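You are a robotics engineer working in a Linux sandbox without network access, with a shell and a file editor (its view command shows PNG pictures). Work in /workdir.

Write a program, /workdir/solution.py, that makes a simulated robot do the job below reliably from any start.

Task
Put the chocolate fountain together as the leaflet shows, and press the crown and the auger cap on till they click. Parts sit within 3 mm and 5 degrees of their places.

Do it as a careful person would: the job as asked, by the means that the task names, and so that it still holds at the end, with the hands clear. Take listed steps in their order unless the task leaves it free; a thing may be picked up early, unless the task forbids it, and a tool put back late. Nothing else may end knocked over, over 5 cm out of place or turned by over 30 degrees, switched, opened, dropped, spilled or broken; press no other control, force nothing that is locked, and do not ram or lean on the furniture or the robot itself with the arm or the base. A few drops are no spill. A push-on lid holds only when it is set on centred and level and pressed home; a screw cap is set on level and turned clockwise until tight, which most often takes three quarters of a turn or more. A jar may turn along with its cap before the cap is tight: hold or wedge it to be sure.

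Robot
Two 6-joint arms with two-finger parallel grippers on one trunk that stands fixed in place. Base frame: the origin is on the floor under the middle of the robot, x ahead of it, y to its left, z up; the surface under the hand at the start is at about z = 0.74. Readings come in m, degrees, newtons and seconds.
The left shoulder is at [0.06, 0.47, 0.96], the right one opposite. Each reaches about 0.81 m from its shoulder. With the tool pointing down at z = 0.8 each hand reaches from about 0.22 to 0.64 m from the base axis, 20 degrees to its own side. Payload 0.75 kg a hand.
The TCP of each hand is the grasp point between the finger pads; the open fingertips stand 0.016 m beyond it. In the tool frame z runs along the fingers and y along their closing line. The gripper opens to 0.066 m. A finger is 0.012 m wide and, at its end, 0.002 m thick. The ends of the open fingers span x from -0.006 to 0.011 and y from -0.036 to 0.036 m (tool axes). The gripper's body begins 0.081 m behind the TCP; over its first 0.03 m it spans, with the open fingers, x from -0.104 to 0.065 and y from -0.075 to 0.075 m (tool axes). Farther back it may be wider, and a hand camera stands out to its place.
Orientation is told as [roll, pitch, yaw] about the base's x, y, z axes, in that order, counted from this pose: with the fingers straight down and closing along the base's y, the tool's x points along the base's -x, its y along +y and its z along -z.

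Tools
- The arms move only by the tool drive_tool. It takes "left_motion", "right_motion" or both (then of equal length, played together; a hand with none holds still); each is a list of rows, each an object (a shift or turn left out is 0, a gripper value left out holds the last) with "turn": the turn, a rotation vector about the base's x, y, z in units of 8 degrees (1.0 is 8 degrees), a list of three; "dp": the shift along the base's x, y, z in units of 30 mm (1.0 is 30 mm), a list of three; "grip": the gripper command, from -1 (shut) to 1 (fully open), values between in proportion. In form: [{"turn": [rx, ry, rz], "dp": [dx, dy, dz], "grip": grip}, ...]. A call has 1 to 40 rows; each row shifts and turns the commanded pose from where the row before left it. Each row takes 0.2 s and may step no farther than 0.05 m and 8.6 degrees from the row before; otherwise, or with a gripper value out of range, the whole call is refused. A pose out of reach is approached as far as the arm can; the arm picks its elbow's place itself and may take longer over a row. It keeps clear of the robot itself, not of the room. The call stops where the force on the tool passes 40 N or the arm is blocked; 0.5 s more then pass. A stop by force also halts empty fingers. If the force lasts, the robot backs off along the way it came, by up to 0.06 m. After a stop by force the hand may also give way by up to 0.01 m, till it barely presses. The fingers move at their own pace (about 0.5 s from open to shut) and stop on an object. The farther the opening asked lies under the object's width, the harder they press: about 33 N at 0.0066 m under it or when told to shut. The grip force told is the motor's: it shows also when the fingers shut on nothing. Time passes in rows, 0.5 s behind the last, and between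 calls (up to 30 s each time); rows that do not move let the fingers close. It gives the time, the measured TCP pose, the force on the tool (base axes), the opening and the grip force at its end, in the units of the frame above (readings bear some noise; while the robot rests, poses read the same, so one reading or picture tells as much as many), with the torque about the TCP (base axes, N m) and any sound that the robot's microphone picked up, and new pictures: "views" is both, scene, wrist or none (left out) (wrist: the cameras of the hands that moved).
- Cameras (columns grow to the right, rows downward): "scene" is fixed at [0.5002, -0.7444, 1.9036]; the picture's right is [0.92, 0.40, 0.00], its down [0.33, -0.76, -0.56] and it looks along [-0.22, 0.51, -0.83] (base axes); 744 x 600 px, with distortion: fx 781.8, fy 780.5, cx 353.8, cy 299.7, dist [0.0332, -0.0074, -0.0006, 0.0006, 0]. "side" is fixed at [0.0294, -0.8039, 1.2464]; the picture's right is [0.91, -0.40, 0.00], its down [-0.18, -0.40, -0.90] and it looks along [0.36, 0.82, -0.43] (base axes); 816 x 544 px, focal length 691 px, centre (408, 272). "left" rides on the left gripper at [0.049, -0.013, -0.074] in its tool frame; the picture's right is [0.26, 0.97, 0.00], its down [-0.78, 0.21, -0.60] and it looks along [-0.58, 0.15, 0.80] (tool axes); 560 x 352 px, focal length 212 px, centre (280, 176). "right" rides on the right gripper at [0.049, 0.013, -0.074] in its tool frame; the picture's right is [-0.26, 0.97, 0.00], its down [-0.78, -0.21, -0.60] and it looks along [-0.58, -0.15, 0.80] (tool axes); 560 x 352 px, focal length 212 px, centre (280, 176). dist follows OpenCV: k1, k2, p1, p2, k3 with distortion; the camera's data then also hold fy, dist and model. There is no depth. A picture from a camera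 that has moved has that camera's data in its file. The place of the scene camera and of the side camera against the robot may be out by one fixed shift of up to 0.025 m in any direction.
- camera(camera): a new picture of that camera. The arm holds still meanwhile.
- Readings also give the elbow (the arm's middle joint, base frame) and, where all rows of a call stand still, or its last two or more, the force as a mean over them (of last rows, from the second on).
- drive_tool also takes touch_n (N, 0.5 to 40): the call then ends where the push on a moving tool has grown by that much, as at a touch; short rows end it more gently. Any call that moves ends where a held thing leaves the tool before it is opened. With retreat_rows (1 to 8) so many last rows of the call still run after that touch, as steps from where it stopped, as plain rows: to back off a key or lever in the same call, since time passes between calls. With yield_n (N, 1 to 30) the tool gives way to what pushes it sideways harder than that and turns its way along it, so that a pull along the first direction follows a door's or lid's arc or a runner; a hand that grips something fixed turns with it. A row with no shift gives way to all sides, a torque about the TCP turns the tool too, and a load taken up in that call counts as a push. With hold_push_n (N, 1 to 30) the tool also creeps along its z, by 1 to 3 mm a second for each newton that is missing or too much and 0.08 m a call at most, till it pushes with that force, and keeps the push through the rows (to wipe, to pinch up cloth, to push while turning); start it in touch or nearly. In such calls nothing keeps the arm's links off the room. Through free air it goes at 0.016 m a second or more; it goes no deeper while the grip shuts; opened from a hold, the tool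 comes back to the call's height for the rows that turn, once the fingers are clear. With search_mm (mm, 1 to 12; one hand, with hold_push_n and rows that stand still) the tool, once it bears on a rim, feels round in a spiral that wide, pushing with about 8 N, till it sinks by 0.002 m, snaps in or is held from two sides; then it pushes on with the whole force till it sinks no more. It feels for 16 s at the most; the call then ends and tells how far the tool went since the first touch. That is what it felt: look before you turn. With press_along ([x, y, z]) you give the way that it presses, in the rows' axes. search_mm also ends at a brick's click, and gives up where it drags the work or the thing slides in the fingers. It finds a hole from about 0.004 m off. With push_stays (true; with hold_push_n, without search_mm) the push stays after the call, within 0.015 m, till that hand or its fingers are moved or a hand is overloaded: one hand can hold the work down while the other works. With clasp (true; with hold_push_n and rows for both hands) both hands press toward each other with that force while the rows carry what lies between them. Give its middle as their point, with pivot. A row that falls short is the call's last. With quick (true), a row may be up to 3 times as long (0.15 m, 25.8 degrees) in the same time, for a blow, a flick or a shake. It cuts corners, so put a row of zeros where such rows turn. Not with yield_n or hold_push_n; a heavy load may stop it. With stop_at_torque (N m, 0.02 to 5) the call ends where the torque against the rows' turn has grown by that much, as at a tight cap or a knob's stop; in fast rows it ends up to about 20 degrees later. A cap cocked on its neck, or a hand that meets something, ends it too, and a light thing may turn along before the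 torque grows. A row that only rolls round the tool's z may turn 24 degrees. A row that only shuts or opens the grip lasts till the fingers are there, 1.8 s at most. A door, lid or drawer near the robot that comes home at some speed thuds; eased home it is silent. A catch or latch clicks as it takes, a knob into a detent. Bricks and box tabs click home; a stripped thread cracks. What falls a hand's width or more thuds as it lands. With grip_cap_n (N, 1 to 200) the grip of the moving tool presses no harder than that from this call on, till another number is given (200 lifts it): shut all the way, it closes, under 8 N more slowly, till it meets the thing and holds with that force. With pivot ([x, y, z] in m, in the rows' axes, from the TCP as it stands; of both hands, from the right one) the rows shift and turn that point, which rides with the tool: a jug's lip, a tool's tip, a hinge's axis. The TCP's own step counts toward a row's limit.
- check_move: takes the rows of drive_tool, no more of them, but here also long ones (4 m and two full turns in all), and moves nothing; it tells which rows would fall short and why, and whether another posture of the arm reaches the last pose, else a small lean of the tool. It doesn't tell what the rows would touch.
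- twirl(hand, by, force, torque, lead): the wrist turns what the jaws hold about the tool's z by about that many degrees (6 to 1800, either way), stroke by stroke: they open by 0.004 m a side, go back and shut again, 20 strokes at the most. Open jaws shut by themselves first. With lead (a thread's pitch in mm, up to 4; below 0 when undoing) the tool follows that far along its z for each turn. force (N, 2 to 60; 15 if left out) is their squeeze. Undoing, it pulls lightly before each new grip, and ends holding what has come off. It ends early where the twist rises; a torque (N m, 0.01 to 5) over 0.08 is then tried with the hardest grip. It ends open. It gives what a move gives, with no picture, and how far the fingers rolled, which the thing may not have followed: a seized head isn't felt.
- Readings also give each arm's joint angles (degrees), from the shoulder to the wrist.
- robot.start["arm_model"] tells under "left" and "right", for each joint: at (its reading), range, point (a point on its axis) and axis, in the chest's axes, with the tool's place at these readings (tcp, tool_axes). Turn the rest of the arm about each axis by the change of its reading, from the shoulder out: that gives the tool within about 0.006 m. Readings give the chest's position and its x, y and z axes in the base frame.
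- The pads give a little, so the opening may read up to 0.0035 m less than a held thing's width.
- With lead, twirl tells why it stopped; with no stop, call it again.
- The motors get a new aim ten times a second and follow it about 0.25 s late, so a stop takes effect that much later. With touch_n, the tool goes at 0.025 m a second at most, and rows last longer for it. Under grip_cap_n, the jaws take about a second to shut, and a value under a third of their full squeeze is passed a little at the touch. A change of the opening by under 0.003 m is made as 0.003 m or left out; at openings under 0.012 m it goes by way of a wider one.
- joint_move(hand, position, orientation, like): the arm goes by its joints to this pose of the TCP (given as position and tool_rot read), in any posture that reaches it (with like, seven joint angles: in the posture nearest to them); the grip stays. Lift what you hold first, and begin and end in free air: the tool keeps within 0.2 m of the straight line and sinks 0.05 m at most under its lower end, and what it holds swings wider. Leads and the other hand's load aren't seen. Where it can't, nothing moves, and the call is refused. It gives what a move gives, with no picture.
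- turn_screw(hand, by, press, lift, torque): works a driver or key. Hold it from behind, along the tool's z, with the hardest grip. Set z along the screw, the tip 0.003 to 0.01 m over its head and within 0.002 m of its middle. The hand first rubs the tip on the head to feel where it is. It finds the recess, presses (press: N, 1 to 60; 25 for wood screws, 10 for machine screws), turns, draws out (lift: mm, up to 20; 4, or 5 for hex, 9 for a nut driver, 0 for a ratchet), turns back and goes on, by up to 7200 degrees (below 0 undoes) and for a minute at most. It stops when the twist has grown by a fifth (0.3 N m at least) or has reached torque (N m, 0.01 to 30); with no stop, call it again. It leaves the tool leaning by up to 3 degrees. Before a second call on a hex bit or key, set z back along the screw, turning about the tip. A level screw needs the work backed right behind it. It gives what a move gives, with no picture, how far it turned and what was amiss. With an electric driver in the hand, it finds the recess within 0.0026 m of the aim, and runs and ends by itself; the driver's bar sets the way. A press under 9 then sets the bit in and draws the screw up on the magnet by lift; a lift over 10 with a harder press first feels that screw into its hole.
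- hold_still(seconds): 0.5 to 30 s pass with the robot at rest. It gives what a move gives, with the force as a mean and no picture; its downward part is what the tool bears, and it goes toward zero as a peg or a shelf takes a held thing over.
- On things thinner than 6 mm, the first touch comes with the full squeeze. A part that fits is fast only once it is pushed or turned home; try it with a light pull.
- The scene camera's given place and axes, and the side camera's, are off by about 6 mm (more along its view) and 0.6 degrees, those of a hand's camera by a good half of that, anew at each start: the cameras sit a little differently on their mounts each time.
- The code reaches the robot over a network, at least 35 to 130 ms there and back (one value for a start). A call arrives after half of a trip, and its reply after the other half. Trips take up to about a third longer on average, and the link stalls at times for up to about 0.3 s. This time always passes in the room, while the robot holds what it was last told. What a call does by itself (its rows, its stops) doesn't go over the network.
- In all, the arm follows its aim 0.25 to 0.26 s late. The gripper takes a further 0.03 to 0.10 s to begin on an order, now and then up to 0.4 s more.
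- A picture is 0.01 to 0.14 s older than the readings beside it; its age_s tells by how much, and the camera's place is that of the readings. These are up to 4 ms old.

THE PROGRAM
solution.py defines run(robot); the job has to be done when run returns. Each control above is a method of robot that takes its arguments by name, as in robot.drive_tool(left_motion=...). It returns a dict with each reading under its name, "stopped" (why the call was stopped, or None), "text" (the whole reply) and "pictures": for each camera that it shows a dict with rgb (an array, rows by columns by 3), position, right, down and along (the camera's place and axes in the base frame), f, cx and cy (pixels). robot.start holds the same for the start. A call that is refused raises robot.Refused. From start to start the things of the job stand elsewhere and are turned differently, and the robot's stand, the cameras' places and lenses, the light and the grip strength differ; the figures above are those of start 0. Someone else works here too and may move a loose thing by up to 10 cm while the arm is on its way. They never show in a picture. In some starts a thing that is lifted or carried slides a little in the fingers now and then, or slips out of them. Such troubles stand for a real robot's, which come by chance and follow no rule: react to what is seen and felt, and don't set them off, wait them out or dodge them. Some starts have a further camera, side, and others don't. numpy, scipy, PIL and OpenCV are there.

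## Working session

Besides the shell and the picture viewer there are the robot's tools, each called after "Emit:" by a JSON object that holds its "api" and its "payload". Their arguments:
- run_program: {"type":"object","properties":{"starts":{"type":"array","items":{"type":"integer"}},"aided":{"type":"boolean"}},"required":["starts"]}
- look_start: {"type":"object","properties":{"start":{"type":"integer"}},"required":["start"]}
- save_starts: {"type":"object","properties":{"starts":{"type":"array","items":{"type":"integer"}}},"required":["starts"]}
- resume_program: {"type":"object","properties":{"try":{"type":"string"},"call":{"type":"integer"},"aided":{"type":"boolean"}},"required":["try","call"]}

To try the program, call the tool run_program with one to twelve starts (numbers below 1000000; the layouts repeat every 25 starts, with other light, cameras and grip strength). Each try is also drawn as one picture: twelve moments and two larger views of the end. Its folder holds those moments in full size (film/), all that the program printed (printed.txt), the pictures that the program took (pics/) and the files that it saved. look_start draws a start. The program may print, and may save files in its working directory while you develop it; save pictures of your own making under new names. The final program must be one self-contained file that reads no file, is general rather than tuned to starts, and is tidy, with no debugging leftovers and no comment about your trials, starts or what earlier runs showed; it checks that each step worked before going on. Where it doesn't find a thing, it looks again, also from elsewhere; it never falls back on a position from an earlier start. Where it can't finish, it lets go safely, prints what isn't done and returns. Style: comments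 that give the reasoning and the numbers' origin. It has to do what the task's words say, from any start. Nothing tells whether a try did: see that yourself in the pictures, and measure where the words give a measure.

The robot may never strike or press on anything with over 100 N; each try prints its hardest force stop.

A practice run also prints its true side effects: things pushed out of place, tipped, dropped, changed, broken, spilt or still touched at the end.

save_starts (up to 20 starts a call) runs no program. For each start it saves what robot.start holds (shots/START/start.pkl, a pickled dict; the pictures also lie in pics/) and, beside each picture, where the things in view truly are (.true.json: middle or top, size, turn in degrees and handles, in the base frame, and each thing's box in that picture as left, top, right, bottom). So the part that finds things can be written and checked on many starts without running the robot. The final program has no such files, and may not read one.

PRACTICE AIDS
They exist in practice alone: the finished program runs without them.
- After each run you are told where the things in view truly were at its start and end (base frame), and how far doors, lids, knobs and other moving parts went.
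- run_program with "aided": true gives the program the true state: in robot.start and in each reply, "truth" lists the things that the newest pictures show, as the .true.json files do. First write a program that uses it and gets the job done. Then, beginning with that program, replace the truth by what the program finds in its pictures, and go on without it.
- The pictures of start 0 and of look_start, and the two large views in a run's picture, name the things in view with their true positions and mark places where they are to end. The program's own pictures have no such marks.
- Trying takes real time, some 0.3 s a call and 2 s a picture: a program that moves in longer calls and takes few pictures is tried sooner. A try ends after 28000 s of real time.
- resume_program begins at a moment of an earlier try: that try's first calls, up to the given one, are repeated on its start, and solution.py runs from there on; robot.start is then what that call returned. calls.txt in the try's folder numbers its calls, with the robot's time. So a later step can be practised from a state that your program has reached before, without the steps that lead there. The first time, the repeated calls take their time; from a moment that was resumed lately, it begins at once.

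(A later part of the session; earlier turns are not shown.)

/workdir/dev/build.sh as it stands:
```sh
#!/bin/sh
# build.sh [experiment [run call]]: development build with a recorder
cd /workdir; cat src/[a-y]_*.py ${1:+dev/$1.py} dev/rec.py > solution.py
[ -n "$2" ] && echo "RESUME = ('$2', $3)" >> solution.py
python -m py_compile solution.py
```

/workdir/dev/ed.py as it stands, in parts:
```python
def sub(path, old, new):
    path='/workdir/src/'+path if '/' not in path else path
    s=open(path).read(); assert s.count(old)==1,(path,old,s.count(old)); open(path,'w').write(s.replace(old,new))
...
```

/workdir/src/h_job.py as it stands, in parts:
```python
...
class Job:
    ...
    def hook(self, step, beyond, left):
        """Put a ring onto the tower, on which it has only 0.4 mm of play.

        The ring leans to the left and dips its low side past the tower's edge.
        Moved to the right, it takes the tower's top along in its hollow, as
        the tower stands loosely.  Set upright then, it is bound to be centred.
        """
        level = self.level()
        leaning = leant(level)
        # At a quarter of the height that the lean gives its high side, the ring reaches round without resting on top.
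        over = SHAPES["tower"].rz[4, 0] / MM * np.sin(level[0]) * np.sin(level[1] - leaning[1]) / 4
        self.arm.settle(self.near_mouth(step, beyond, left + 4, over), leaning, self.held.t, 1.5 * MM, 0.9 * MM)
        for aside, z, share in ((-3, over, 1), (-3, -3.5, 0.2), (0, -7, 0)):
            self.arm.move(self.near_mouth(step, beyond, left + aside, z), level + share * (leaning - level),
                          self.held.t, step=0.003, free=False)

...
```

```bash
cd /workdir && cat src/f_room.py src/g_plan.py && cat dev/rec.py dev/stat.py dev/n.sh
```

```text
# ---------------------------------------------------------------------------
# Room for the hands
# ---------------------------------------------------------------------------

def skin(corners, spacing):
    """Points on the surface of the convex solid with these corners (mm)."""
    corners, points = np.array(corners, float), {}
    for a, b, c in corners[ConvexHull(corners).simplices]:
        n = int(max(np.linalg.norm([a - b, b - c, c - a], axis=1)) / spacing) + 1
        for i, j in zip(*np.triu_indices(n + 1)):
            point = a + i / n * (b - a) + (n - j) / n * (c - a)
            points.setdefault(tuple(np.round(point / spacing)), point)
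    return np.vstack([corners, list(points.values())]) * MM


def box(x, y, z):
    return [[a, b, c] for a in x for b in y for c in z]


FINGER_SKIN = np.vstack([skin(FINGER_BLADE, 8), skin(FINGER_KNUCKLE, 14)])
# The fingers' rail, the housings on either side of it, and the motors up to the wrist.
BODY_SKIN = np.vstack([skin(box((-30, 30), (-75, 75), (-81, -115)), 14),
                       skin(box((-104, -30), (-28, 28), (-96, -150)), 12),
                       skin(box((30, 65), (-25, 25), (-81, -111)), 14),
                       skin(box((-40, 40), (-45, 45), (-115, -240)), 22)])
DISTANCES = {}


def distances(shape):
    """The distance from a part in mm, tabled by radius and by height from 100 mm under its foot."""
    if shape not in DISTANCES:
        free = np.ones((400, 200), np.uint8)
        cv2.fillPoly(free, [np.round(shape.rz / MM + [0, 100]).astype(np.int32)], 0)
        if isinstance(shape, Screw):
            free[100:100 + round(shape.high / MM), :round(shape.radius / MM) + 1] = 0
        DISTANCES[shape] = cv2.distanceTransform(free, cv2.DIST_L2, cv2.DIST_MASK_PRECISE)
    return DISTANCES[shape]


def distance(points, bodies):
    """The least distance of the points from these bodies; anything over 0.1 m counts as that."""
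    least = 0.1
    for body in bodies:
        R, t = body.world()
        local = (points - t) @ R / MM
        radius, height = np.hypot(local[:, 0], local[:, 1]) + 0.5, local[:, 2] + 100.5
        near = (radius < 200) & (height >= 0) & (height < 400)
        if near.any():
            gap = distances(body.shape)[height[near].astype(int), radius[near].astype(int)].min() * MM
            # A tall part that stands free falls at a touch, so it gets a wider berth.
            least = min(least, gap - 4 * MM * (body.parent is None and body.shape.height > 0.15))
    return least


def hull_points(body):
    """Points round a part, in its parent's frame."""
    turns = np.arange(12) * 30 * DEG
    heights = np.linspace(0, body.shape.height, 2 + int(body.shape.height / 0.02))
    ring = body.shape.radius * np.c_[np.cos(turns), np.sin(turns), 0 * turns]
    return (ring + heights[:, None, None] * UP).reshape(-1, 3) @ body.R.T + body.t


def sweep(arm, path, opening, load=None):
    """Points along a path of joint angles: on the fingertips and the load, the shanks, the body, in the forearm."""
    finger = FINGER_SKIN + [0, opening / 2, 0]
    finger = np.vstack([finger, finger * [1, -1, 1]])
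    at_tip = finger[:, 2] > -8 * MM
    tips = np.vstack([finger[at_tip]] + ([hull_points(load)] if load else []))
    poses = [forward(arm.shoulder, q)[:2] for q in path]
    forearm = [np.linspace(arm.shoulder + rot_z(q[0]) @ rot_y(q[1]) @ UPPER_ARM, t - HAND * R[:, 2], 12)
               for q, (R, t) in zip(path, poses)]
    return [np.vstack([points @ R.T + t for R, t in poses])
            for points in (tips, finger[~at_tip], BODY_SKIN)] + [np.vstack(forearm)]


class Room:
    """What stands on the table, and how far a hand stays from it."""

    LEAFLET_TOP, CLUTTER_TOP = TABLE + 0.27, TABLE + 0.19
    PLATFORM = 0.17, 0.835   # front edge and top of the plate that the arms stand on

    def __init__(self):
        self.base, self.mounted, self.loose, self.bare = standing("base", TABLE * UP), [], [], []
        # Leaflets stand behind the parts and other things beside them, so no more is taken
        # to be free than the parts themselves show: how far back and how far out, right and left.
        self.back, self.out = np.zeros(2), np.zeros(2)

    def widen(self):
        self.back = np.maximum(self.back, self.base.t[0] + self.base.shape.radius + 12 * MM)
        for body in self.loose:
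            side = int(body.t[1] > 0)
            self.back[side] = max(self.back[side], body.t[0] + body.shape.radius + 18 * MM)
            self.out[side] = max(self.out[side], abs(body.t[1]))

    def take_off(self, body):
        """Count a part on the fountain as a loose one, so that it is fetched and fitted again."""
        body.parent, body.R, body.t = None, *body.world()
        self.loose.append(body)

    def fountain(self):
        return [self.base] + self.mounted

    def bodies(self):
        return self.fountain() + self.loose

    def bounds(self, points):
        """The least distance of the points from the leaflets, the things beside them and the platform."""
        x, y, z = points.T
        # The right leaflet leans away from the robot, the left one towards it.
        right = np.maximum((self.back[0] - x) * 0.85 + (z - TABLE) * 0.5, y - 0.02)
        left = np.maximum(self.back[1] - x, -0.02 - y)
        leaflets = np.maximum(np.minimum(left, right), z - self.LEAFLET_TOP)
        side = (y > 0).astype(int)
        clutter = np.max([self.back[side] - 0.05 - x, self.out[side] + 0.07 - abs(y), z - self.CLUTTER_TOP], axis=0)
        return min(leaflets.min(), clutter.min(), np.maximum(x - self.PLATFORM[0], z - self.PLATFORM[1]).min())

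    def clearance(self, arm, path, opening, load=None, held=None, touched=()):
        """The least gap round a hand and its load along a path of joint angles.

        The fingers may touch the body that they are to hold (`held`) and the
        table; their tips may also touch the bodies that are `touched`.
        """
        tips, shanks, body, forearm = sweep(arm, path, opening, load)
        others = [b for b in self.bodies() if b is not held]
        return min(distance(tips, [b for b in others if b not in touched]), distance(shanks, others),
                   distance(body, self.bodies()), distance(forearm, self.bodies()) - 0.04,
                   self.bounds(np.vstack([tips, shanks, body])), body[:, 2].min() - TABLE + 4 * MM)

    def route(self, arm, start, end, point, opening, load=None):
        """Joint angles from one (place, attitude) up, across and down to another, and their clearance up there."""
        best = None, -1
        lowest = max(start[0][2], end[0][2])
        for z in np.arange(lowest, max(lowest + MM, 1.15), 0.025):
            up, down = ascent(arm, *start, z, point), ascent(arm, *end, z, point)
            stops = up + down[::-1]
            legs = [arm.line(a, b, point) for a, b in zip(stops, stops[1:])]
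            if up and down and all(good for _, good in legs[1:]):
                clearance = self.clearance(arm, sum((path for path, _ in legs[1:-1]), []), opening, load)
                if clearance > best[1] + MM:
                    best = sum((path for path, _ in legs), []), clearance
            if best[1] > 25 * MM:
                break
        return best


def ascent(arm, place, attitude, z, point):
    """Stops from a pose up to a height and out of its yaw; the last stretch slants if the arm is too near or far."""
    ahead, away = attitude * [1, 1, 0], (place - arm.shoulder)[:2]
    # The wrist can be raised furthest about 0.33 m from the shoulder.
    easy = np.r_[arm.shoulder[:2] + unit(away) * (0.33 + HAND * np.sin(attitude[0])), z]
    for low in np.linspace(z, place[2], 2 + int((z - place[2]) / 0.02)):
        top = np.r_[place[:2], low]
        if arm.line((top, attitude), (top, ahead), point)[1]:
            return [(place, attitude), (top, attitude), (top, ahead)] + [(easy, ahead)] * int(low < z)
    return []


# ---------------------------------------------------------------------------
# The steps, and how each part is taken
# ---------------------------------------------------------------------------

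# The leaflet's order.  Heights of the part's foot over the table, in mm, from the parts' sizes: where it comes
# to rest, what it has to pass over, and where its bore meets its guide (the part of that step, else the base).
Step = namedtuple("Step", "name seat over mouth guide")
STEPS = [Step("bearing", 78, 102, 102, None), Step("auger", 86, 102, 102, None), Step("tower", 66, 264, 220, 1),
         Step("large tier", 106, 264, 234, 2), Step("spacer", 136, 264, 234, 2), Step("medium tier", 148, 264, 234, 2),
         Step("spacer", 178, 264, 234, 2), Step("small tier", 190, 264, 234, 2),
         Step("crown", 225.7, 264, 253, 1), Step("cap", 253, 264, 264, 1)]

# Where each part is gripped: its width there and the heights that suit (mm), and the hand's best tilt (degrees).
# The hand leans so that it passes beside the tower, and so that its camera sees the part's foot.
Hold = namedtuple("Hold", "width heights tilt")
HOLDS = {"bearing": Hold(27, [8], 30), "auger": Hold(27, [100, 120], 40), "tower": Hold(36, [90, 110], 45),
         "large tier": Hold(46, [25], 48), "medium tier": Hold(46, [25], 40), "small tier": Hold(46, [25], 40),
         "spacer": Hold(46, [8.5], 40), "crown": Hold(52, [20], 35), "cap": Hold(18, [15], 35)}

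# What is pressed home: at what height over its foot and with what opening (mm), with what part of the fingers,
# at what tilts.  The fingertips stand in the crown's cup on either side of the shaft.  The cap has so much play that
# it would tip under them and miss its catch, so the fingers' flat underside is laid on it.
Press = namedtuple("Press", "height opening point tilts")
PRESSES = {"crown": Press(14.1, 20, TIP, range(25, 71, 5)), "cap": Press(20, 4, FLANK, [80])}

# Gaps round the hand.  It comes within about 3 mm of where it is meant to go.
AMPLE, ENOUGH, LEAST = 12 * MM, 7 * MM, 3 * MM
HOVER = 45 * MM   # the hand looks again from this far before it closes in
YAWS = [0] + [side * yaw for yaw in range(15, 151, 15) for side in (1, -1)]


def open_for(name):
    return min(WIDEST, (HOLDS[name].width + 18) * MM)


class Grasp:
    """A way to take a part, or to set it down: the arm, how high up the fingers close, and the hand's attitude."""

    def __init__(self, arm, body, height, attitude, awkward=0.0):
        self.arm, self.body, self.height, self.attitude, self.clearance = arm, body, height, attitude, -1
        self.joints, self.within = backward(arm.shoulder, self.place(), attitude, PAD)
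        # How much another grasp is to be preferred, counted in degrees of tilt from the best one.
        self.awkward = (awkward + abs(attitude[0] / DEG - HOLDS[body.name].tilt) + 0.3 * abs(attitude[2] / DEG)
                        + 20 * straight([self.joints], 10 * DEG))

    def place(self):
        return self.body.t + self.height * self.body.R[:, 2]

    def hover(self):
        return self.place() - HOVER * forward(self.arm.shoulder, self.joints)[0][:, 2]

    def try_out(self, room, beat):
        """Find the least gap while the hand comes down, closes in and goes up, unless it can't beat a given one."""
        place, opening, turned = self.place(), open_for(self.body.name), self.attitude
        if self.within and room.clearance(self.arm, [self.joints], opening, held=self.body) > beat:
            hover, z, ahead = self.hover(), max(1.03, place[2]), turned * [1, 1, 0]
            over, top = np.r_[hover[:2], z], np.r_[place[:2], z]
            stops = [(over, ahead), (over, turned), (hover, turned), (place, turned), (top, turned), (top, ahead)]
            legs = [self.arm.line(a, b, PAD, 0.03) for a, b in zip(stops, stops[1:])]
            if all(good for _, good in legs):
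                self.clearance = room.clearance(self.arm, sum((path for path, _ in legs), []), opening, held=self.body)


def best_grasp(room, bodies, holds):
    """The handiest grasp with ample room, else the roomiest, else None.

    `holds` lists (arm, height, tilt, how awkward that is later on).
    """
    grasps = [Grasp(arm, body, height, np.array([tilt, 0, yaw * DEG]), awkward)
              for body in bodies for arm, height, tilt, awkward in holds for yaw in YAWS]
    best = None
    for grasp in sorted(grasps, key=lambda g: g.awkward):
        beat = max(gap_of(best) + MM, LEAST)
        grasp.try_out(room, beat)
        if grasp.clearance > beat:
            best = grasp
        if gap_of(best) >= AMPLE:
            break
    return best


def gap_of(grasp):
    return grasp.clearance if grasp else 0.0


def grasp_for(room, arms, step):
    """The best grasp with which this step's part can be taken, and also lowered onto its seat and let go."""
    hold, holds = HOLDS[step.name], []
    for arm, height, tilt in product(arms, hold.heights, np.radians(range(hold.tilt - 25, hold.tilt + 26, 5))):
        top, mouth, seat = ((room.base.t + (z + height) * MM * UP, (tilt, 0, 0))
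                            for z in (step.over + 18, step.mouth - 10, step.seat))
        (upper, good), (lower, also_good) = arm.line(top, mouth, PAD, 0.03), arm.line(mouth, seat, PAD, 0.03)
        if (good and also_good
                and room.clearance(arm, upper + lower, hold.width * MM, touched=room.fountain()) > ENOUGH
                and room.clearance(arm, lower[-1:], open_for(step.name), touched=room.fountain()) > ENOUGH):
            # The fine moves at the mouth suffer most from a straight wrist.
            holds.append((arm, height * MM, tilt, 30 * straight(upper[-1:], 14 * DEG) + 12 * straight(lower, 9 * DEG)))
    return best_grasp(room, [body for body in room.loose if body.name == step.name], holds)


def free_spots(room, body):
    """Bare places among the parts where there is most room for this one."""
    def gap(spot):
        moved = standing(body.name, spot)
        return min([0.07, room.bounds(hull_points(moved)) + 0.02]
                   + [apart(moved, other) - other.shape.height / 8 for other in room.bodies() if other is not body])

    spots = [spot for spot in room.bare if abs(spot[1]) <= room.out[int(spot[1] > 0)]
             and spot[0] > room.PLATFORM[0] + 0.07 and np.linalg.norm(spot - body.t) > 0.03 and gap(spot) > 0.025]
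    chosen = []
    for spot in sorted(spots, key=lambda spot: 0.05 * np.linalg.norm(spot - body.t) - gap(spot)):
        if all(np.linalg.norm(spot - other) > 0.035 for other in chosen):
            chosen.append(spot)
    return chosen[:12]


def way_out(room, arms, step, beat):
    """Two grasps that move the step's part, or one that is in its way, so that the step has more room; or None."""
    wanted, best = [body for body in room.loose if body.name == step.name], None
    for body in sorted(room.loose, key=lambda body: min(apart(body, other) for other in wanted))[:4]:
        hold, start = HOLDS[body.name], body.t
        own = next(later for later in STEPS[len(room.mounted):] if later.name == body.name)
        take = best_grasp(room, [body], [(arm, height * MM, tilt * DEG, 0) for arm in arms for height in hold.heights
                                         for tilt in range(0, hold.tilt + 16, 10)])
        for spot in free_spots(room, body) if gap_of(take) > beat else []:
            body.t = spot
            put = best_grasp(room, [body], [(take.arm, take.height, take.attitude[0], 0)])
            gap = min(take.clearance, gap_of(put), AMPLE)
            for later in {step, own}:
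                if gap > beat:
                    gap = min(gap, gap_of(grasp_for(room, arms, later)))
            body.t = start
            if gap > beat:
                put.body = standing(body.name, spot)
                beat, best = gap, (take, put)
            if beat >= min(AMPLE, take.clearance):
                break
        if beat >= AMPLE:
            break
    return best




# ---- development only ----
import pickle as _pk, time as _time, traceback as _tb, os as _os, sys as _sys
RESUME = None
_G = globals()
def _ids():
    d = {'shape:' + k: v for k, v in SHAPES.items()}
    d.update({'finger:%d%d' % (s, i): FINGER_BLOCKS[s][i] for s in (-1, 1) for i in (0, 1)})
    d.update({'class:' + k: v for k, v in _G.items() if isinstance(v, type) and v.__module__ == Frame.__module__})
    return d
def save_state(job, path):
    ids = {id(v): k for k, v in _ids().items()}; ids[id(job.rig.robot)] = 'robot'
    class P(_pk.Pickler):
        def persistent_id(s, o): return ids.get(id(o)) or ('none' if isinstance(o, (View, Fit)) else None)
        def reducer_override(s, o):
            if id(type(o)) in ids: return (object.__new__, (type(o),), o.__dict__) if hasattr(o, '__dict__') and not isinstance(o, tuple) else (type(o), tuple(o))
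            return NotImplemented
    pics = job.rig.reading.pop('pictures', None)
    with open(path, 'wb') as f: P(f).dump(job)
    job.rig.reading['pictures'] = pics
def load_state(path, robot):
    ids = _ids(); ids['robot'] = robot; ids['none'] = None
    class U(_pk.Unpickler):
        def persistent_load(s, k): return ids[k]
    with open(path, 'rb') as f: return U(f).load()
def checkpoint(job):
    r = job.rig.robot
    if isinstance(r, Rec):
        n = len(r.log) - 1 + r.first; save_state(job, 'state_%d.pkl' % n)
class Rec:
    def __init__(s, robot):
        s.r = robot; s.start = robot.start; s.Refused = robot.Refused; s.log = [('start', {}, s.pack(robot.start))]; s.first = 0
    def pack(s, r):
        r = dict(r)
        if r.get('pictures'): r['pictures'] = {k: dict(p, rgb=cv2.imencode('.png', np.asarray(p['rgb']))[1]) for k, p in r['pictures'].items()}
        return r
    def __getattr__(s, n):
        def f(**k):
            r = getattr(s.r, n)(**k); s.log.append((n, k, s.pack(r))); return r
        return f
    def save(s): _pk.dump(s.log, open('log.pkl', 'wb'))
_main = run
def run(robot):
    r = Rec(robot)
    try:
        if RESUME:
            r.first = RESUME[1]; load_state('/workdir/runs/%s/state_%d.pkl' % RESUME, r).work()
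        else: _main(r)
    except (Exception, SystemExit): _tb.print_exc()
    finally: r.save()

# ---- notes ----
_NAME={'fountain base':'base','auger bearing':'bearing','fountain auger':'auger','fountain tower':'tower','tier spacer':'spacer','fountain crown':'crown','auger cap':'cap'}
_notes=[None]; _last={}
def note(*a,end='\n'):
    if _notes[0] is None: _notes[0]=open(_os.environ.get('NOTES','notes.txt'),'w')
    print(*a,file=_notes[0],flush=True,end=end)
def mm(v): return np.round(np.asarray(v)*1e3,1).tolist()
def lean(R): return np.round(R[:2,2]/DEG,1).tolist()
def sup(f,bodies=None,view=None):
    M=[m for m in f.matches if m['body'] in (bodies or f.bodies) and view in (None,m['view'])]
    n=sum(len(m['rest']) for m in M); return '%.2f/%d'%(sum((m['clear']*np.exp(-(m['rest']/.8)**2)).sum() for m in M)/max(n,1),n)
def _true(job,name): return [t for t in job.rig.reading.get('truth',[]) if _NAME.get(t['name'],t['name'])==name]
def _rel(job,name,near):
    T=_true(job,name); B=_true(job,'base')
    if B: _last['base']=B[0]['centre']
    if not T or 'base' not in _last: return ''
    t=min(T,key=lambda t:np.linalg.norm(np.subtract(t['centre'],near)))
    return 'true %s tilt %s'%(mm(np.subtract(t['centre'],_last['base'])+[0,0,.051-SHAPES[name].height/2]),t.get('tilt'))
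def _wrap(cls,name,before=None,after=None):
    f=getattr(cls,name)
    def g(s,*a,**k):
        c=before(s,*a,**k) if before else None
        r=f(s,*a,**k)
        if after: after(s,c,r,*a,**k)
        return r
    setattr(cls,name,g)
def _calls(job): r=job.rig.robot; return len(r.log)-1+r.first if isinstance(r,Rec) else r.i+r.first
_wrap(Fit,'__init__',None,lambda s,c,r,*a,**k:_last.__setitem__('fit',s))
_wrap(Job,'advance',lambda s:(checkpoint(s),note('== [call %d] t=%.0f'%(_calls(s),s.rig.reading['time_s']),STEPS[s.done].name)))
_wrap(Job,'press',lambda s,step:(checkpoint(s),note('-- press [call %d]'%_calls(s))))
_wrap(Job,'recover',lambda s:(note('-- recover [call %d]'%_calls(s))))
_wrap(Job,'locate',None,lambda s,c,r,views,names:note('  locate',r,len(views),'views',sup(_last['fit']),'base',mm(s.room.base.t),[(b.name[:3],round(float(getattr(b,'merit',0)),2)) for b in s.room.loose],'offsets',np.round([a.offset/DEG for a in s.arms],1).tolist()))
_wrap(Job,'pick',lambda s,g:(note('  pick',g.body.name,g.arm.name,mm(g.height),np.degrees(g.attitude).round().tolist(),'room',mm(g.clearance),'at',mm(g.body.t)),_last.__setitem__('pick',(g.body,g.body.t))))
_wrap(Job,'set_down',lambda s,g:note('  set down at',mm(g.body.t)))
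def _settle_before(s,target,att,point,within,*a,**k):
    p=_last.pop('pick',None)
    if p: note('  hover moved',mm(p[0].t-p[1]),sup(_last['fit']))
    return len(s.rig.robot.log) if isinstance(s.rig.robot,Rec) else 0
_wrap(Arm,'settle',_settle_before,lambda s,c,r,target,att,point,*a,**k:note('    settle z %.0f x%d'%((target[2]-TABLE)*1e3,len(s.rig.robot.log)-c if c else 0),mm(s.where(point)-target)))
def _move_after(s,c,r,target,attitude=None,point=TCP,step=0,**k):
    if k.get('free') is False: note('    down z %.0f'%((target[2]-TABLE)*1e3),mm(s.where(point)-target),'F',s.rig.reading[s.name+'_force'])
_wrap(Arm,'move',None,_move_after)
_wrap(Job,'see_held',lambda s,*a:(s.held.R,s.held.t),lambda s,c,r,view,*a:note('  in hand',mm(s.held.t-c[1]),'turn',np.round(rotvec(s.held.R@c[0].T)/DEG,1).tolist(),sup(_last['fit']),'w',mm(s.arm.opening())))
def _obs_after(s,c,f,views,more=()):
    txt=''
    for b in more:
        R,t=b.world(); txt+=' %s %s %s '%(mm(t-s.room.base.t),lean(R),_rel(s,b.name,t+b.shape.middle))+' '.join(sup(f,[b],v) for v in views)
    note('  see',txt,'| fountain',*[sup(f,s.room.fountain(),v) for v in views],'inn',*[mm(v.tool.offset()[:3]) for v in views])
_wrap(Job,'observe',None,_obs_after)
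_wrap(Job,'inspect',lambda s,*a:note('  released'))
def _push_before(s,point,most): _last['push']=(s.where(point),s.joints(),point,np.array(s.rig.reading[s.name+'_force']))
_wrap(Arm,'push',_push_before,lambda s,*a:_last.pop('push'))
def _drive_after(s,c,r,*a,**k):
    if 'push' in _last:
        p,q,point,F=_last['push']; o=unit((p-s.shoulder)*[1,1,0]); B=np.c_[o,np.cross(UP,o),UP]
        note('    push',mm((s.where(point)-p)@B),'dq',np.round((s.joints()-q)/DEG,1).tolist(),'F',np.round(np.array(s.rig.reading[s.name+'_force'])@B).tolist(),s.rig.clicked)
_wrap(Arm,'drive',None,_drive_after)
def _call_after(s,c,r,tool,**k):
    if r.get('stopped') or r.get('heard'): note('  !!',tool,r.get('stopped'),r.get('heard'))
_wrap(Rig,'call',None,_call_after)
_ti=Trouble.__init__
def _trouble(s,m): _ti(s,m); _last.pop('push',None); _last.pop('pick',None); note('  TROUBLE',m,sup(_last['fit']) if 'fit' in _last else '')
Trouble.__init__=_trouble
_route=Room.route
def _r(s,*a,**k):
    r=_route(s,*a,**k)
    if r[1]<.015: note('    tight route',mm(r[1]))
    return r
Room.route=_r


for _n in ('dip','hook'): _wrap(Job,_n,None,lambda s,c,r,step,*a:note('  DIP',step.name,s.arm.name,np.round(a,1).tolist(),'%.1f'%(s.foot()-step.mouth)))
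import sys,glob,re,collections
dirs=sorted(d for a in sys.argv[1:] for d in glob.glob(f'/workdir/runs/{a}*'))
ring=collections.defaultdict(lambda:[0,0])
for d in dirs:
    out=[];cur=None;L=open(d+'/notes.txt').read().split('\n');tr=[]
    for l in L:
        if l.startswith('== '):
            nm=re.sub(r'.*t=\d+ ','',l)
            if not cur or cur[0]!=nm: cur=[nm,0,0,'']; out.append(cur)
        if 'DIP' in l:
            cur[1]+=1; cur[3]=re.search(r' (left|right) ',l).group(1)[0]
            m=re.search(r'\) (\([\d., ]+\)) (-?[\d.]+)',l)
            if m: k=(m.group(1)); ring[k][0]+=float(m.group(2))<-2.5; ring[k][1]+=1
        if 'TROUBLE' in l: cur and cur.__setitem__(2,cur[2]+1)
    snaps=[re.search(r'F \[.*, (-?[\d.]+)\]',L[i+1]) for i,l in enumerate(L) if 'snap' in l]
    print(d.split('/')[-1],' '.join(f'{c[0][:3]}{c[3]}:{c[1]}'+'!'*c[2] for c in out),'snaps',[s and s.group(1) for s in snaps])
print({k:tuple(v) for k,v in sorted(ring.items())})
#!/bin/sh
# n.sh run [from-pattern]: compact notes
grep -v "in hand" /workdir/runs/$1/notes.txt | sed -e 's/| fountain.*//' -e 's/stopped in row.*limit/FORCE/' -e 's/(the readings.*//' | cut -c1-150 | sed -n "/${2:-.}/,\$p"
```

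```bash
cd /workdir && PYTHONPATH=dev python - <<'E'
from ed import *
sub('src/h_job.py','((-3, over, 1), (-3, -3.5, 0.2), (0, -7, 0))','((-4.5, over + 0.5, 1), (-3.5, -3.5, 0.2), (0, -7, 0))')
E
sh dev/build.sh; tail -3 solution.py; cat dev/ed.py; cat src/e_see.py
```

```text
for _n in ('dip','hook'): _wrap(Job,_n,None,lambda s,c,r,step,*a:note('  DIP',step.name,s.arm.name,np.round(a,1).tolist(),'%.1f'%(s.foot()-step.mouth)))
def sub(path, old, new):
    path='/workdir/src/'+path if '/' not in path else path
    s=open(path).read(); assert s.count(old)==1,(path,old,s.count(old)); open(path,'w').write(s.replace(old,new))
def between(path, first, last, new):
    path='/workdir/src/'+path if '/' not in path else path
    s=open(path).read(); assert s.count(first)==1,(first,s.count(first)); a=s.index(first); b=s.index(last,a+1) if last else len(s); open(path,'w').write(s[:a]+new+s[b:])
# ---------------------------------------------------------------------------
# Finding the parts on the table
# ---------------------------------------------------------------------------

TABLE = 0.74
WOOD, PLAIN, DARK, RED, BLUE = range(5)

# What is seen round a standing part: (colour, radius, height) of some rings, in mm.
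MARKS = {
    "base": [(PLAIN, 40, 70), (PLAIN, 72, 85), (RED, 45, 30)],
    "bearing": [(BLUE, 9, 8), (WOOD, 22, 0)],
    "auger": [(PLAIN, 5, 12), (PLAIN, 5, 45), (WOOD, 22, 0), (WOOD, 30, 0), (WOOD, 40, 0), (WOOD, 25, 30)],
    "tower": [(DARK, 8, 168), (PLAIN, 20, 40), (WOOD, 36, 0)],
    "large tier": [(PLAIN, 28, 15), (PLAIN, 45, 15), (WOOD, 66, 0)],
    "medium tier": [(PLAIN, 28, 15), (PLAIN, 37, 15), (WOOD, 56, 0)],
    "small tier": [(PLAIN, 21, 30), (PLAIN, 28, 15), (WOOD, 46, 0)],
    "spacer": [(DARK, 21, 8), (WOOD, 5, 0), (WOOD, 33, 0)],
    "crown": [(RED, 12, 15), (RED, 22, 15), (WOOD, 40, 0)],
    "cap": [(DARK, 3, 8), (DARK, 3, 15), (WOOD, 20, 0)],
}
ON_TABLE = [5 * MM, 5 * MM, 0.02 * MM, 0.01 * DEG, 0.01 * DEG, 0.01 * DEG]


def ramp(value, low, high):
    return np.clip((value - low) / (high - low), 0, 1)


def colours(view):
    """For each pixel how much it looks like each colour, and last whether the fingers leave it free."""
    if "colours" not in view.cache:
        logs = np.log(cv2.GaussianBlur(view.rgb, (0, 0), 0.7) + 0.04)
        # Ratios of the channels hardly change with the light; the wood's own show the camera's cast.
        warm, pale, level = logs[..., 0] - logs[..., 1], logs[..., 1] - logs[..., 2], logs.mean(2)
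        woody = (warm > 0.08) & (warm < 0.45) & (pale > 0.17) & (pale < 0.6)
        usual = [np.median(a[woody]) if woody.mean() > 0.02 else b for a, b in ((warm, .21), (pale, .3), (level, -.6))]
        warm, pale, level = warm - usual[0], pale - usual[1], level - usual[2]
        other = ramp(np.hypot(warm, pale), 0.1, 0.24)
        red, blue = ramp(warm - pale, 0.35, 0.7), ramp(-warm - pale, 0.8, 1.2)
        dark = ramp(-level, 0.35, 0.8) * (1 - red) * (1 - blue)
        columns, rows = np.meshgrid(*[np.arange(2, n, 4) for n in view.size])
        R, eye = view.frame.world()
        rays = np.c_[(np.c_[columns.ravel(), rows.ravel()] - view.centre) / view.focal, np.ones(rows.size)]
        free = cv2.erode(view.clear(eye + rays @ R.T).reshape(rows.shape).astype(np.float32), None)
        view.cache["colours"] = np.dstack([(1 - other) * (1 - dark), other * (1 - red) * (1 - blue) * (1 - dark), dark,
                                           red, blue, cv2.resize(free, tuple(view.size))]).astype(np.float32)
    return view.cache["colours"]


class Chart:
    """Top-down maps of the colours that the views see at some heights over a stretch of the table."""

    CELL = 2.5 * MM

    def __init__(self, views, low, high):
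        self.views, self.layers = views, {}
        self.grid = np.stack(np.meshgrid(*[np.arange(a, b, self.CELL) for a, b in zip(low, high)], indexing="ij"), -1)

    def layer(self, height):
        if height not in self.layers:
            points = np.dstack([self.grid, np.full(self.grid.shape[:2], TABLE + height * MM)])
            total, weights = 0, 1e-2
            for view in self.views:
                pixels, way = view.project(points), points - view.frame.world()[1]
                seen = view.sample(pixels, colours(view)[..., :3]), view.sample(pixels, colours(view)[..., 3:])
                # Near and steep views show the most and are hidden the least.
                weight = seen[1][..., 2] * view.inside(pixels) * way[..., 2] ** 2 / (way ** 2).sum(-1) ** 2
                total, weights = total + weight[..., None] * np.dstack(seen), weights + weight
            self.layers[height] = (total / weights[..., None]).astype(np.float32)
        return self.layers[height]

    def bare(self, radius):
        """Places 20 mm apart where there is nothing but wood within this radius."""
        size = 2 * int(radius / self.CELL) + 1
        wood = cv2.erode(cv2.blur(self.layer(0)[..., WOOD], (5, 5)), np.ones((size, size), np.uint8))
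        return [np.r_[place, TABLE] for place in self.grid[::8, ::8][wood[::8, ::8] > 0.5]]

    def candidates(self, name, count, taken=()):
        """The places, clear of the bodies `taken`, whose colours suit the part best."""
        score = np.ones(self.grid.shape[:2])
        for body in taken:
            away = np.linalg.norm(self.grid - body.world()[1][:2], axis=-1)
            score *= away > body.shape.radius + 0.5 * SHAPES[name].radius
        for colour, radius, height in MARKS[name]:
            steps = np.arange(-int(radius * MM / self.CELL) - 2, int(radius * MM / self.CELL) + 3)
            ring = np.exp(-(np.hypot(*np.meshgrid(steps, steps)) - radius * MM / self.CELL) ** 2)
            score = score * np.maximum(cv2.filter2D(self.layer(height)[..., colour], -1, ring / ring.sum()), 0)
        score = score ** (1 / len(MARKS[name]))
        found = []
        while len(found) < count and score.max() > 0.1:
            place = self.grid.reshape(-1, 2)[score.argmax()]
            found.append(np.r_[place, TABLE])
            score = score * (np.linalg.norm(self.grid - place, axis=-1) > 1.2 * SHAPES[name].radius + 5 * MM)
        return found


def standing(name, place, spread=ON_TABLE):
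    """A frame for a part that stands on the table; only the auger's turn about its axis shows."""
    body = Frame(t=place, shape=SHAPES[name], spread=np.r_[spread[:5], 0.5 if name == "auger" else spread[5]])
    body.name = name
    return body


def facing(views, body, count):
    """The views that show a body largest."""
    def worth(view):
        points = body.t + np.outer([0.1, 0.5, 0.9], UP * body.shape.height)
        share = (view.inside(view.project(points)) & view.clear(points)).mean()
        return share / np.linalg.norm(points[1] - view.frame.world()[1]) ** 2
    return sorted((view for view in views if worth(view) > 0), key=worth, reverse=True)[:count]


def align(views, body, others, shifts, blur=1.2):
    """Shift a body, and turn it if it is the auger, to where its edges fit best.  Gives how well."""
    start, tried = body.R, []
    for turn in np.arange(0, 360, 60 if isinstance(body.shape, Screw) else 360) * DEG:
        body.R = start @ rot_z(turn)
        tried.append((*best_shift(views, body, others, shifts, blur), body.R))
    shift, score, body.R = max(tried, key=lambda t: t[1])
    body.t, body.R0 = body.t + shift, body.R0 @ start.T @ body.R
    return score


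def across(half, step):
    return lattice(([1, 0, 0], half, step), ([0, 1, 0], half, step))


def sighting(views, name, place, others, within):
    """A part standing near this place, fitted to the views.  Its `merit` is the share of its edges that they show."""
    body = standing(name, place)
    views = facing(views, body, 5)
    align(views, body, others, across(within, max(1.5 * MM, within / 10)))
    body.expect(body.cov)
    fit = Fit(views, [body], others, (3, 2, 1.5))
    found, share = fit.support()
    body.merit = share * found / (found + 6)   # a few points may match by chance
    return body


def apart(a, b):
    """The gap between two parts on the table."""
    return np.linalg.norm((a.world()[1] - b.world()[1])[:2]) - a.shape.radius - b.shape.radius


class Calibration(Fit):
    """A fit in which the hands' poses err as the joints' offsets do: one step of a Kalman filter.

    `scatter` is how far each view's pose may be off beyond that (shift, turn).
    """

    def __init__(self, views, base, bodies, blocks, reaches, scatter):
        self.rig = views[0].arm.rig
        self.H = np.zeros((6 * len(views) + 6, 15))
        self.H[-6:-3, 12:] = np.eye(3)
        for i, view in enumerate(views):
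            j = 6 * self.rig.arms.index(view.arm)
            view.tool.R0, view.tool.t0, J = forward(view.arm.shoulder, view.read + view.arm.offset)
            self.H[6 * i:6 * i + 6, j:j + 6] = J
        noise = np.r_[np.tile(np.repeat(scatter, 3), len(views)), [0.01 * MM] * 3, [0.01 * DEG] * 3]
        self.expected = self.H @ self.rig.doubt @ self.H.T + np.diag(noise ** 2)
        super().__init__(views, bodies, blocks, reaches, ([view.tool for view in views] + [base], self.expected))

    def accept(self):
        """Take over what the fit has shown of the offsets and the base."""
        n = len(self.expected)
        gain = self.rig.doubt @ self.H.T @ np.linalg.inv(self.expected)
        change = gain @ np.concatenate([frame.offset() for frame in self.free[:n // 6]])
        self.rig.doubt = self.rig.doubt - gain @ (self.expected - self.cov[:n, :n]) @ gain.T
        for arm, more in zip(self.rig.arms, change[:12].reshape(2, 6)):
            arm.offset = arm.offset + more
        self.free[n // 6 - 1].expect(None)


FAR_VIEWS, NEAR_VIEWS = (0.7 * MM, 0.25 * DEG), (0.12 * MM, 0.06 * DEG)
WORK_AREA = (0.15, -0.62), (0.66, 0.56)   # as far as the hands can work


def find_base(views, base, mounted, guesses, doubt):
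    """Put the base where the views show it, and shift them, by up to `doubt` (rad), till they agree on it."""
    tried = []
    for base.t in guesses + Chart(views, *WORK_AREA).candidates("base", 10):
        tried.append((align(facing(views, base, 8), base, mounted, across(24 * MM, 4 * MM), blur=3.0), base.t))
    if not tried:
        return False
    base.t = max(tried, key=lambda t: t[0])[1]
    base.expect(ON_TABLE)
    for view in facing(views, base, len(views)):
        R = view.frame.world()[0]
        shifts = np.linalg.norm(base.t - view.tool.t) * lattice((R[:, 0], doubt, 0.006), (R[:, 1], doubt, 0.006))
        shift, score = best_shift([view], base, mounted, shifts)
        view.tool.t = view.tool.t - shift * (score > 0.27)
    return Calibration(views, base, [base] + mounted, [], (6, 5, 4, 3, 2, 2), FAR_VIEWS).support()[1] > 0.3


def find_parts(views, names, known, least=0.3):
    """The named parts as far as the views show them; no two get the same place."""
    chart, wanted, found = Chart(views, *WORK_AREA), list(names), []
    for count in (3, 15):
        seen = [sighting(views, name, place, known + found, 5 * MM + 0.2 * SHAPES[name].radius)
                for name in SHAPES if name in wanted for place in chart.candidates(name, count, known + found)]
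        for body in sorted(seen, key=lambda body: -body.merit):
            if body.name in wanted and body.merit > least and all(apart(body, b) > -8 * MM for b in found + known):
                wanted.remove(body.name)
                found.append(body)
    return found
```

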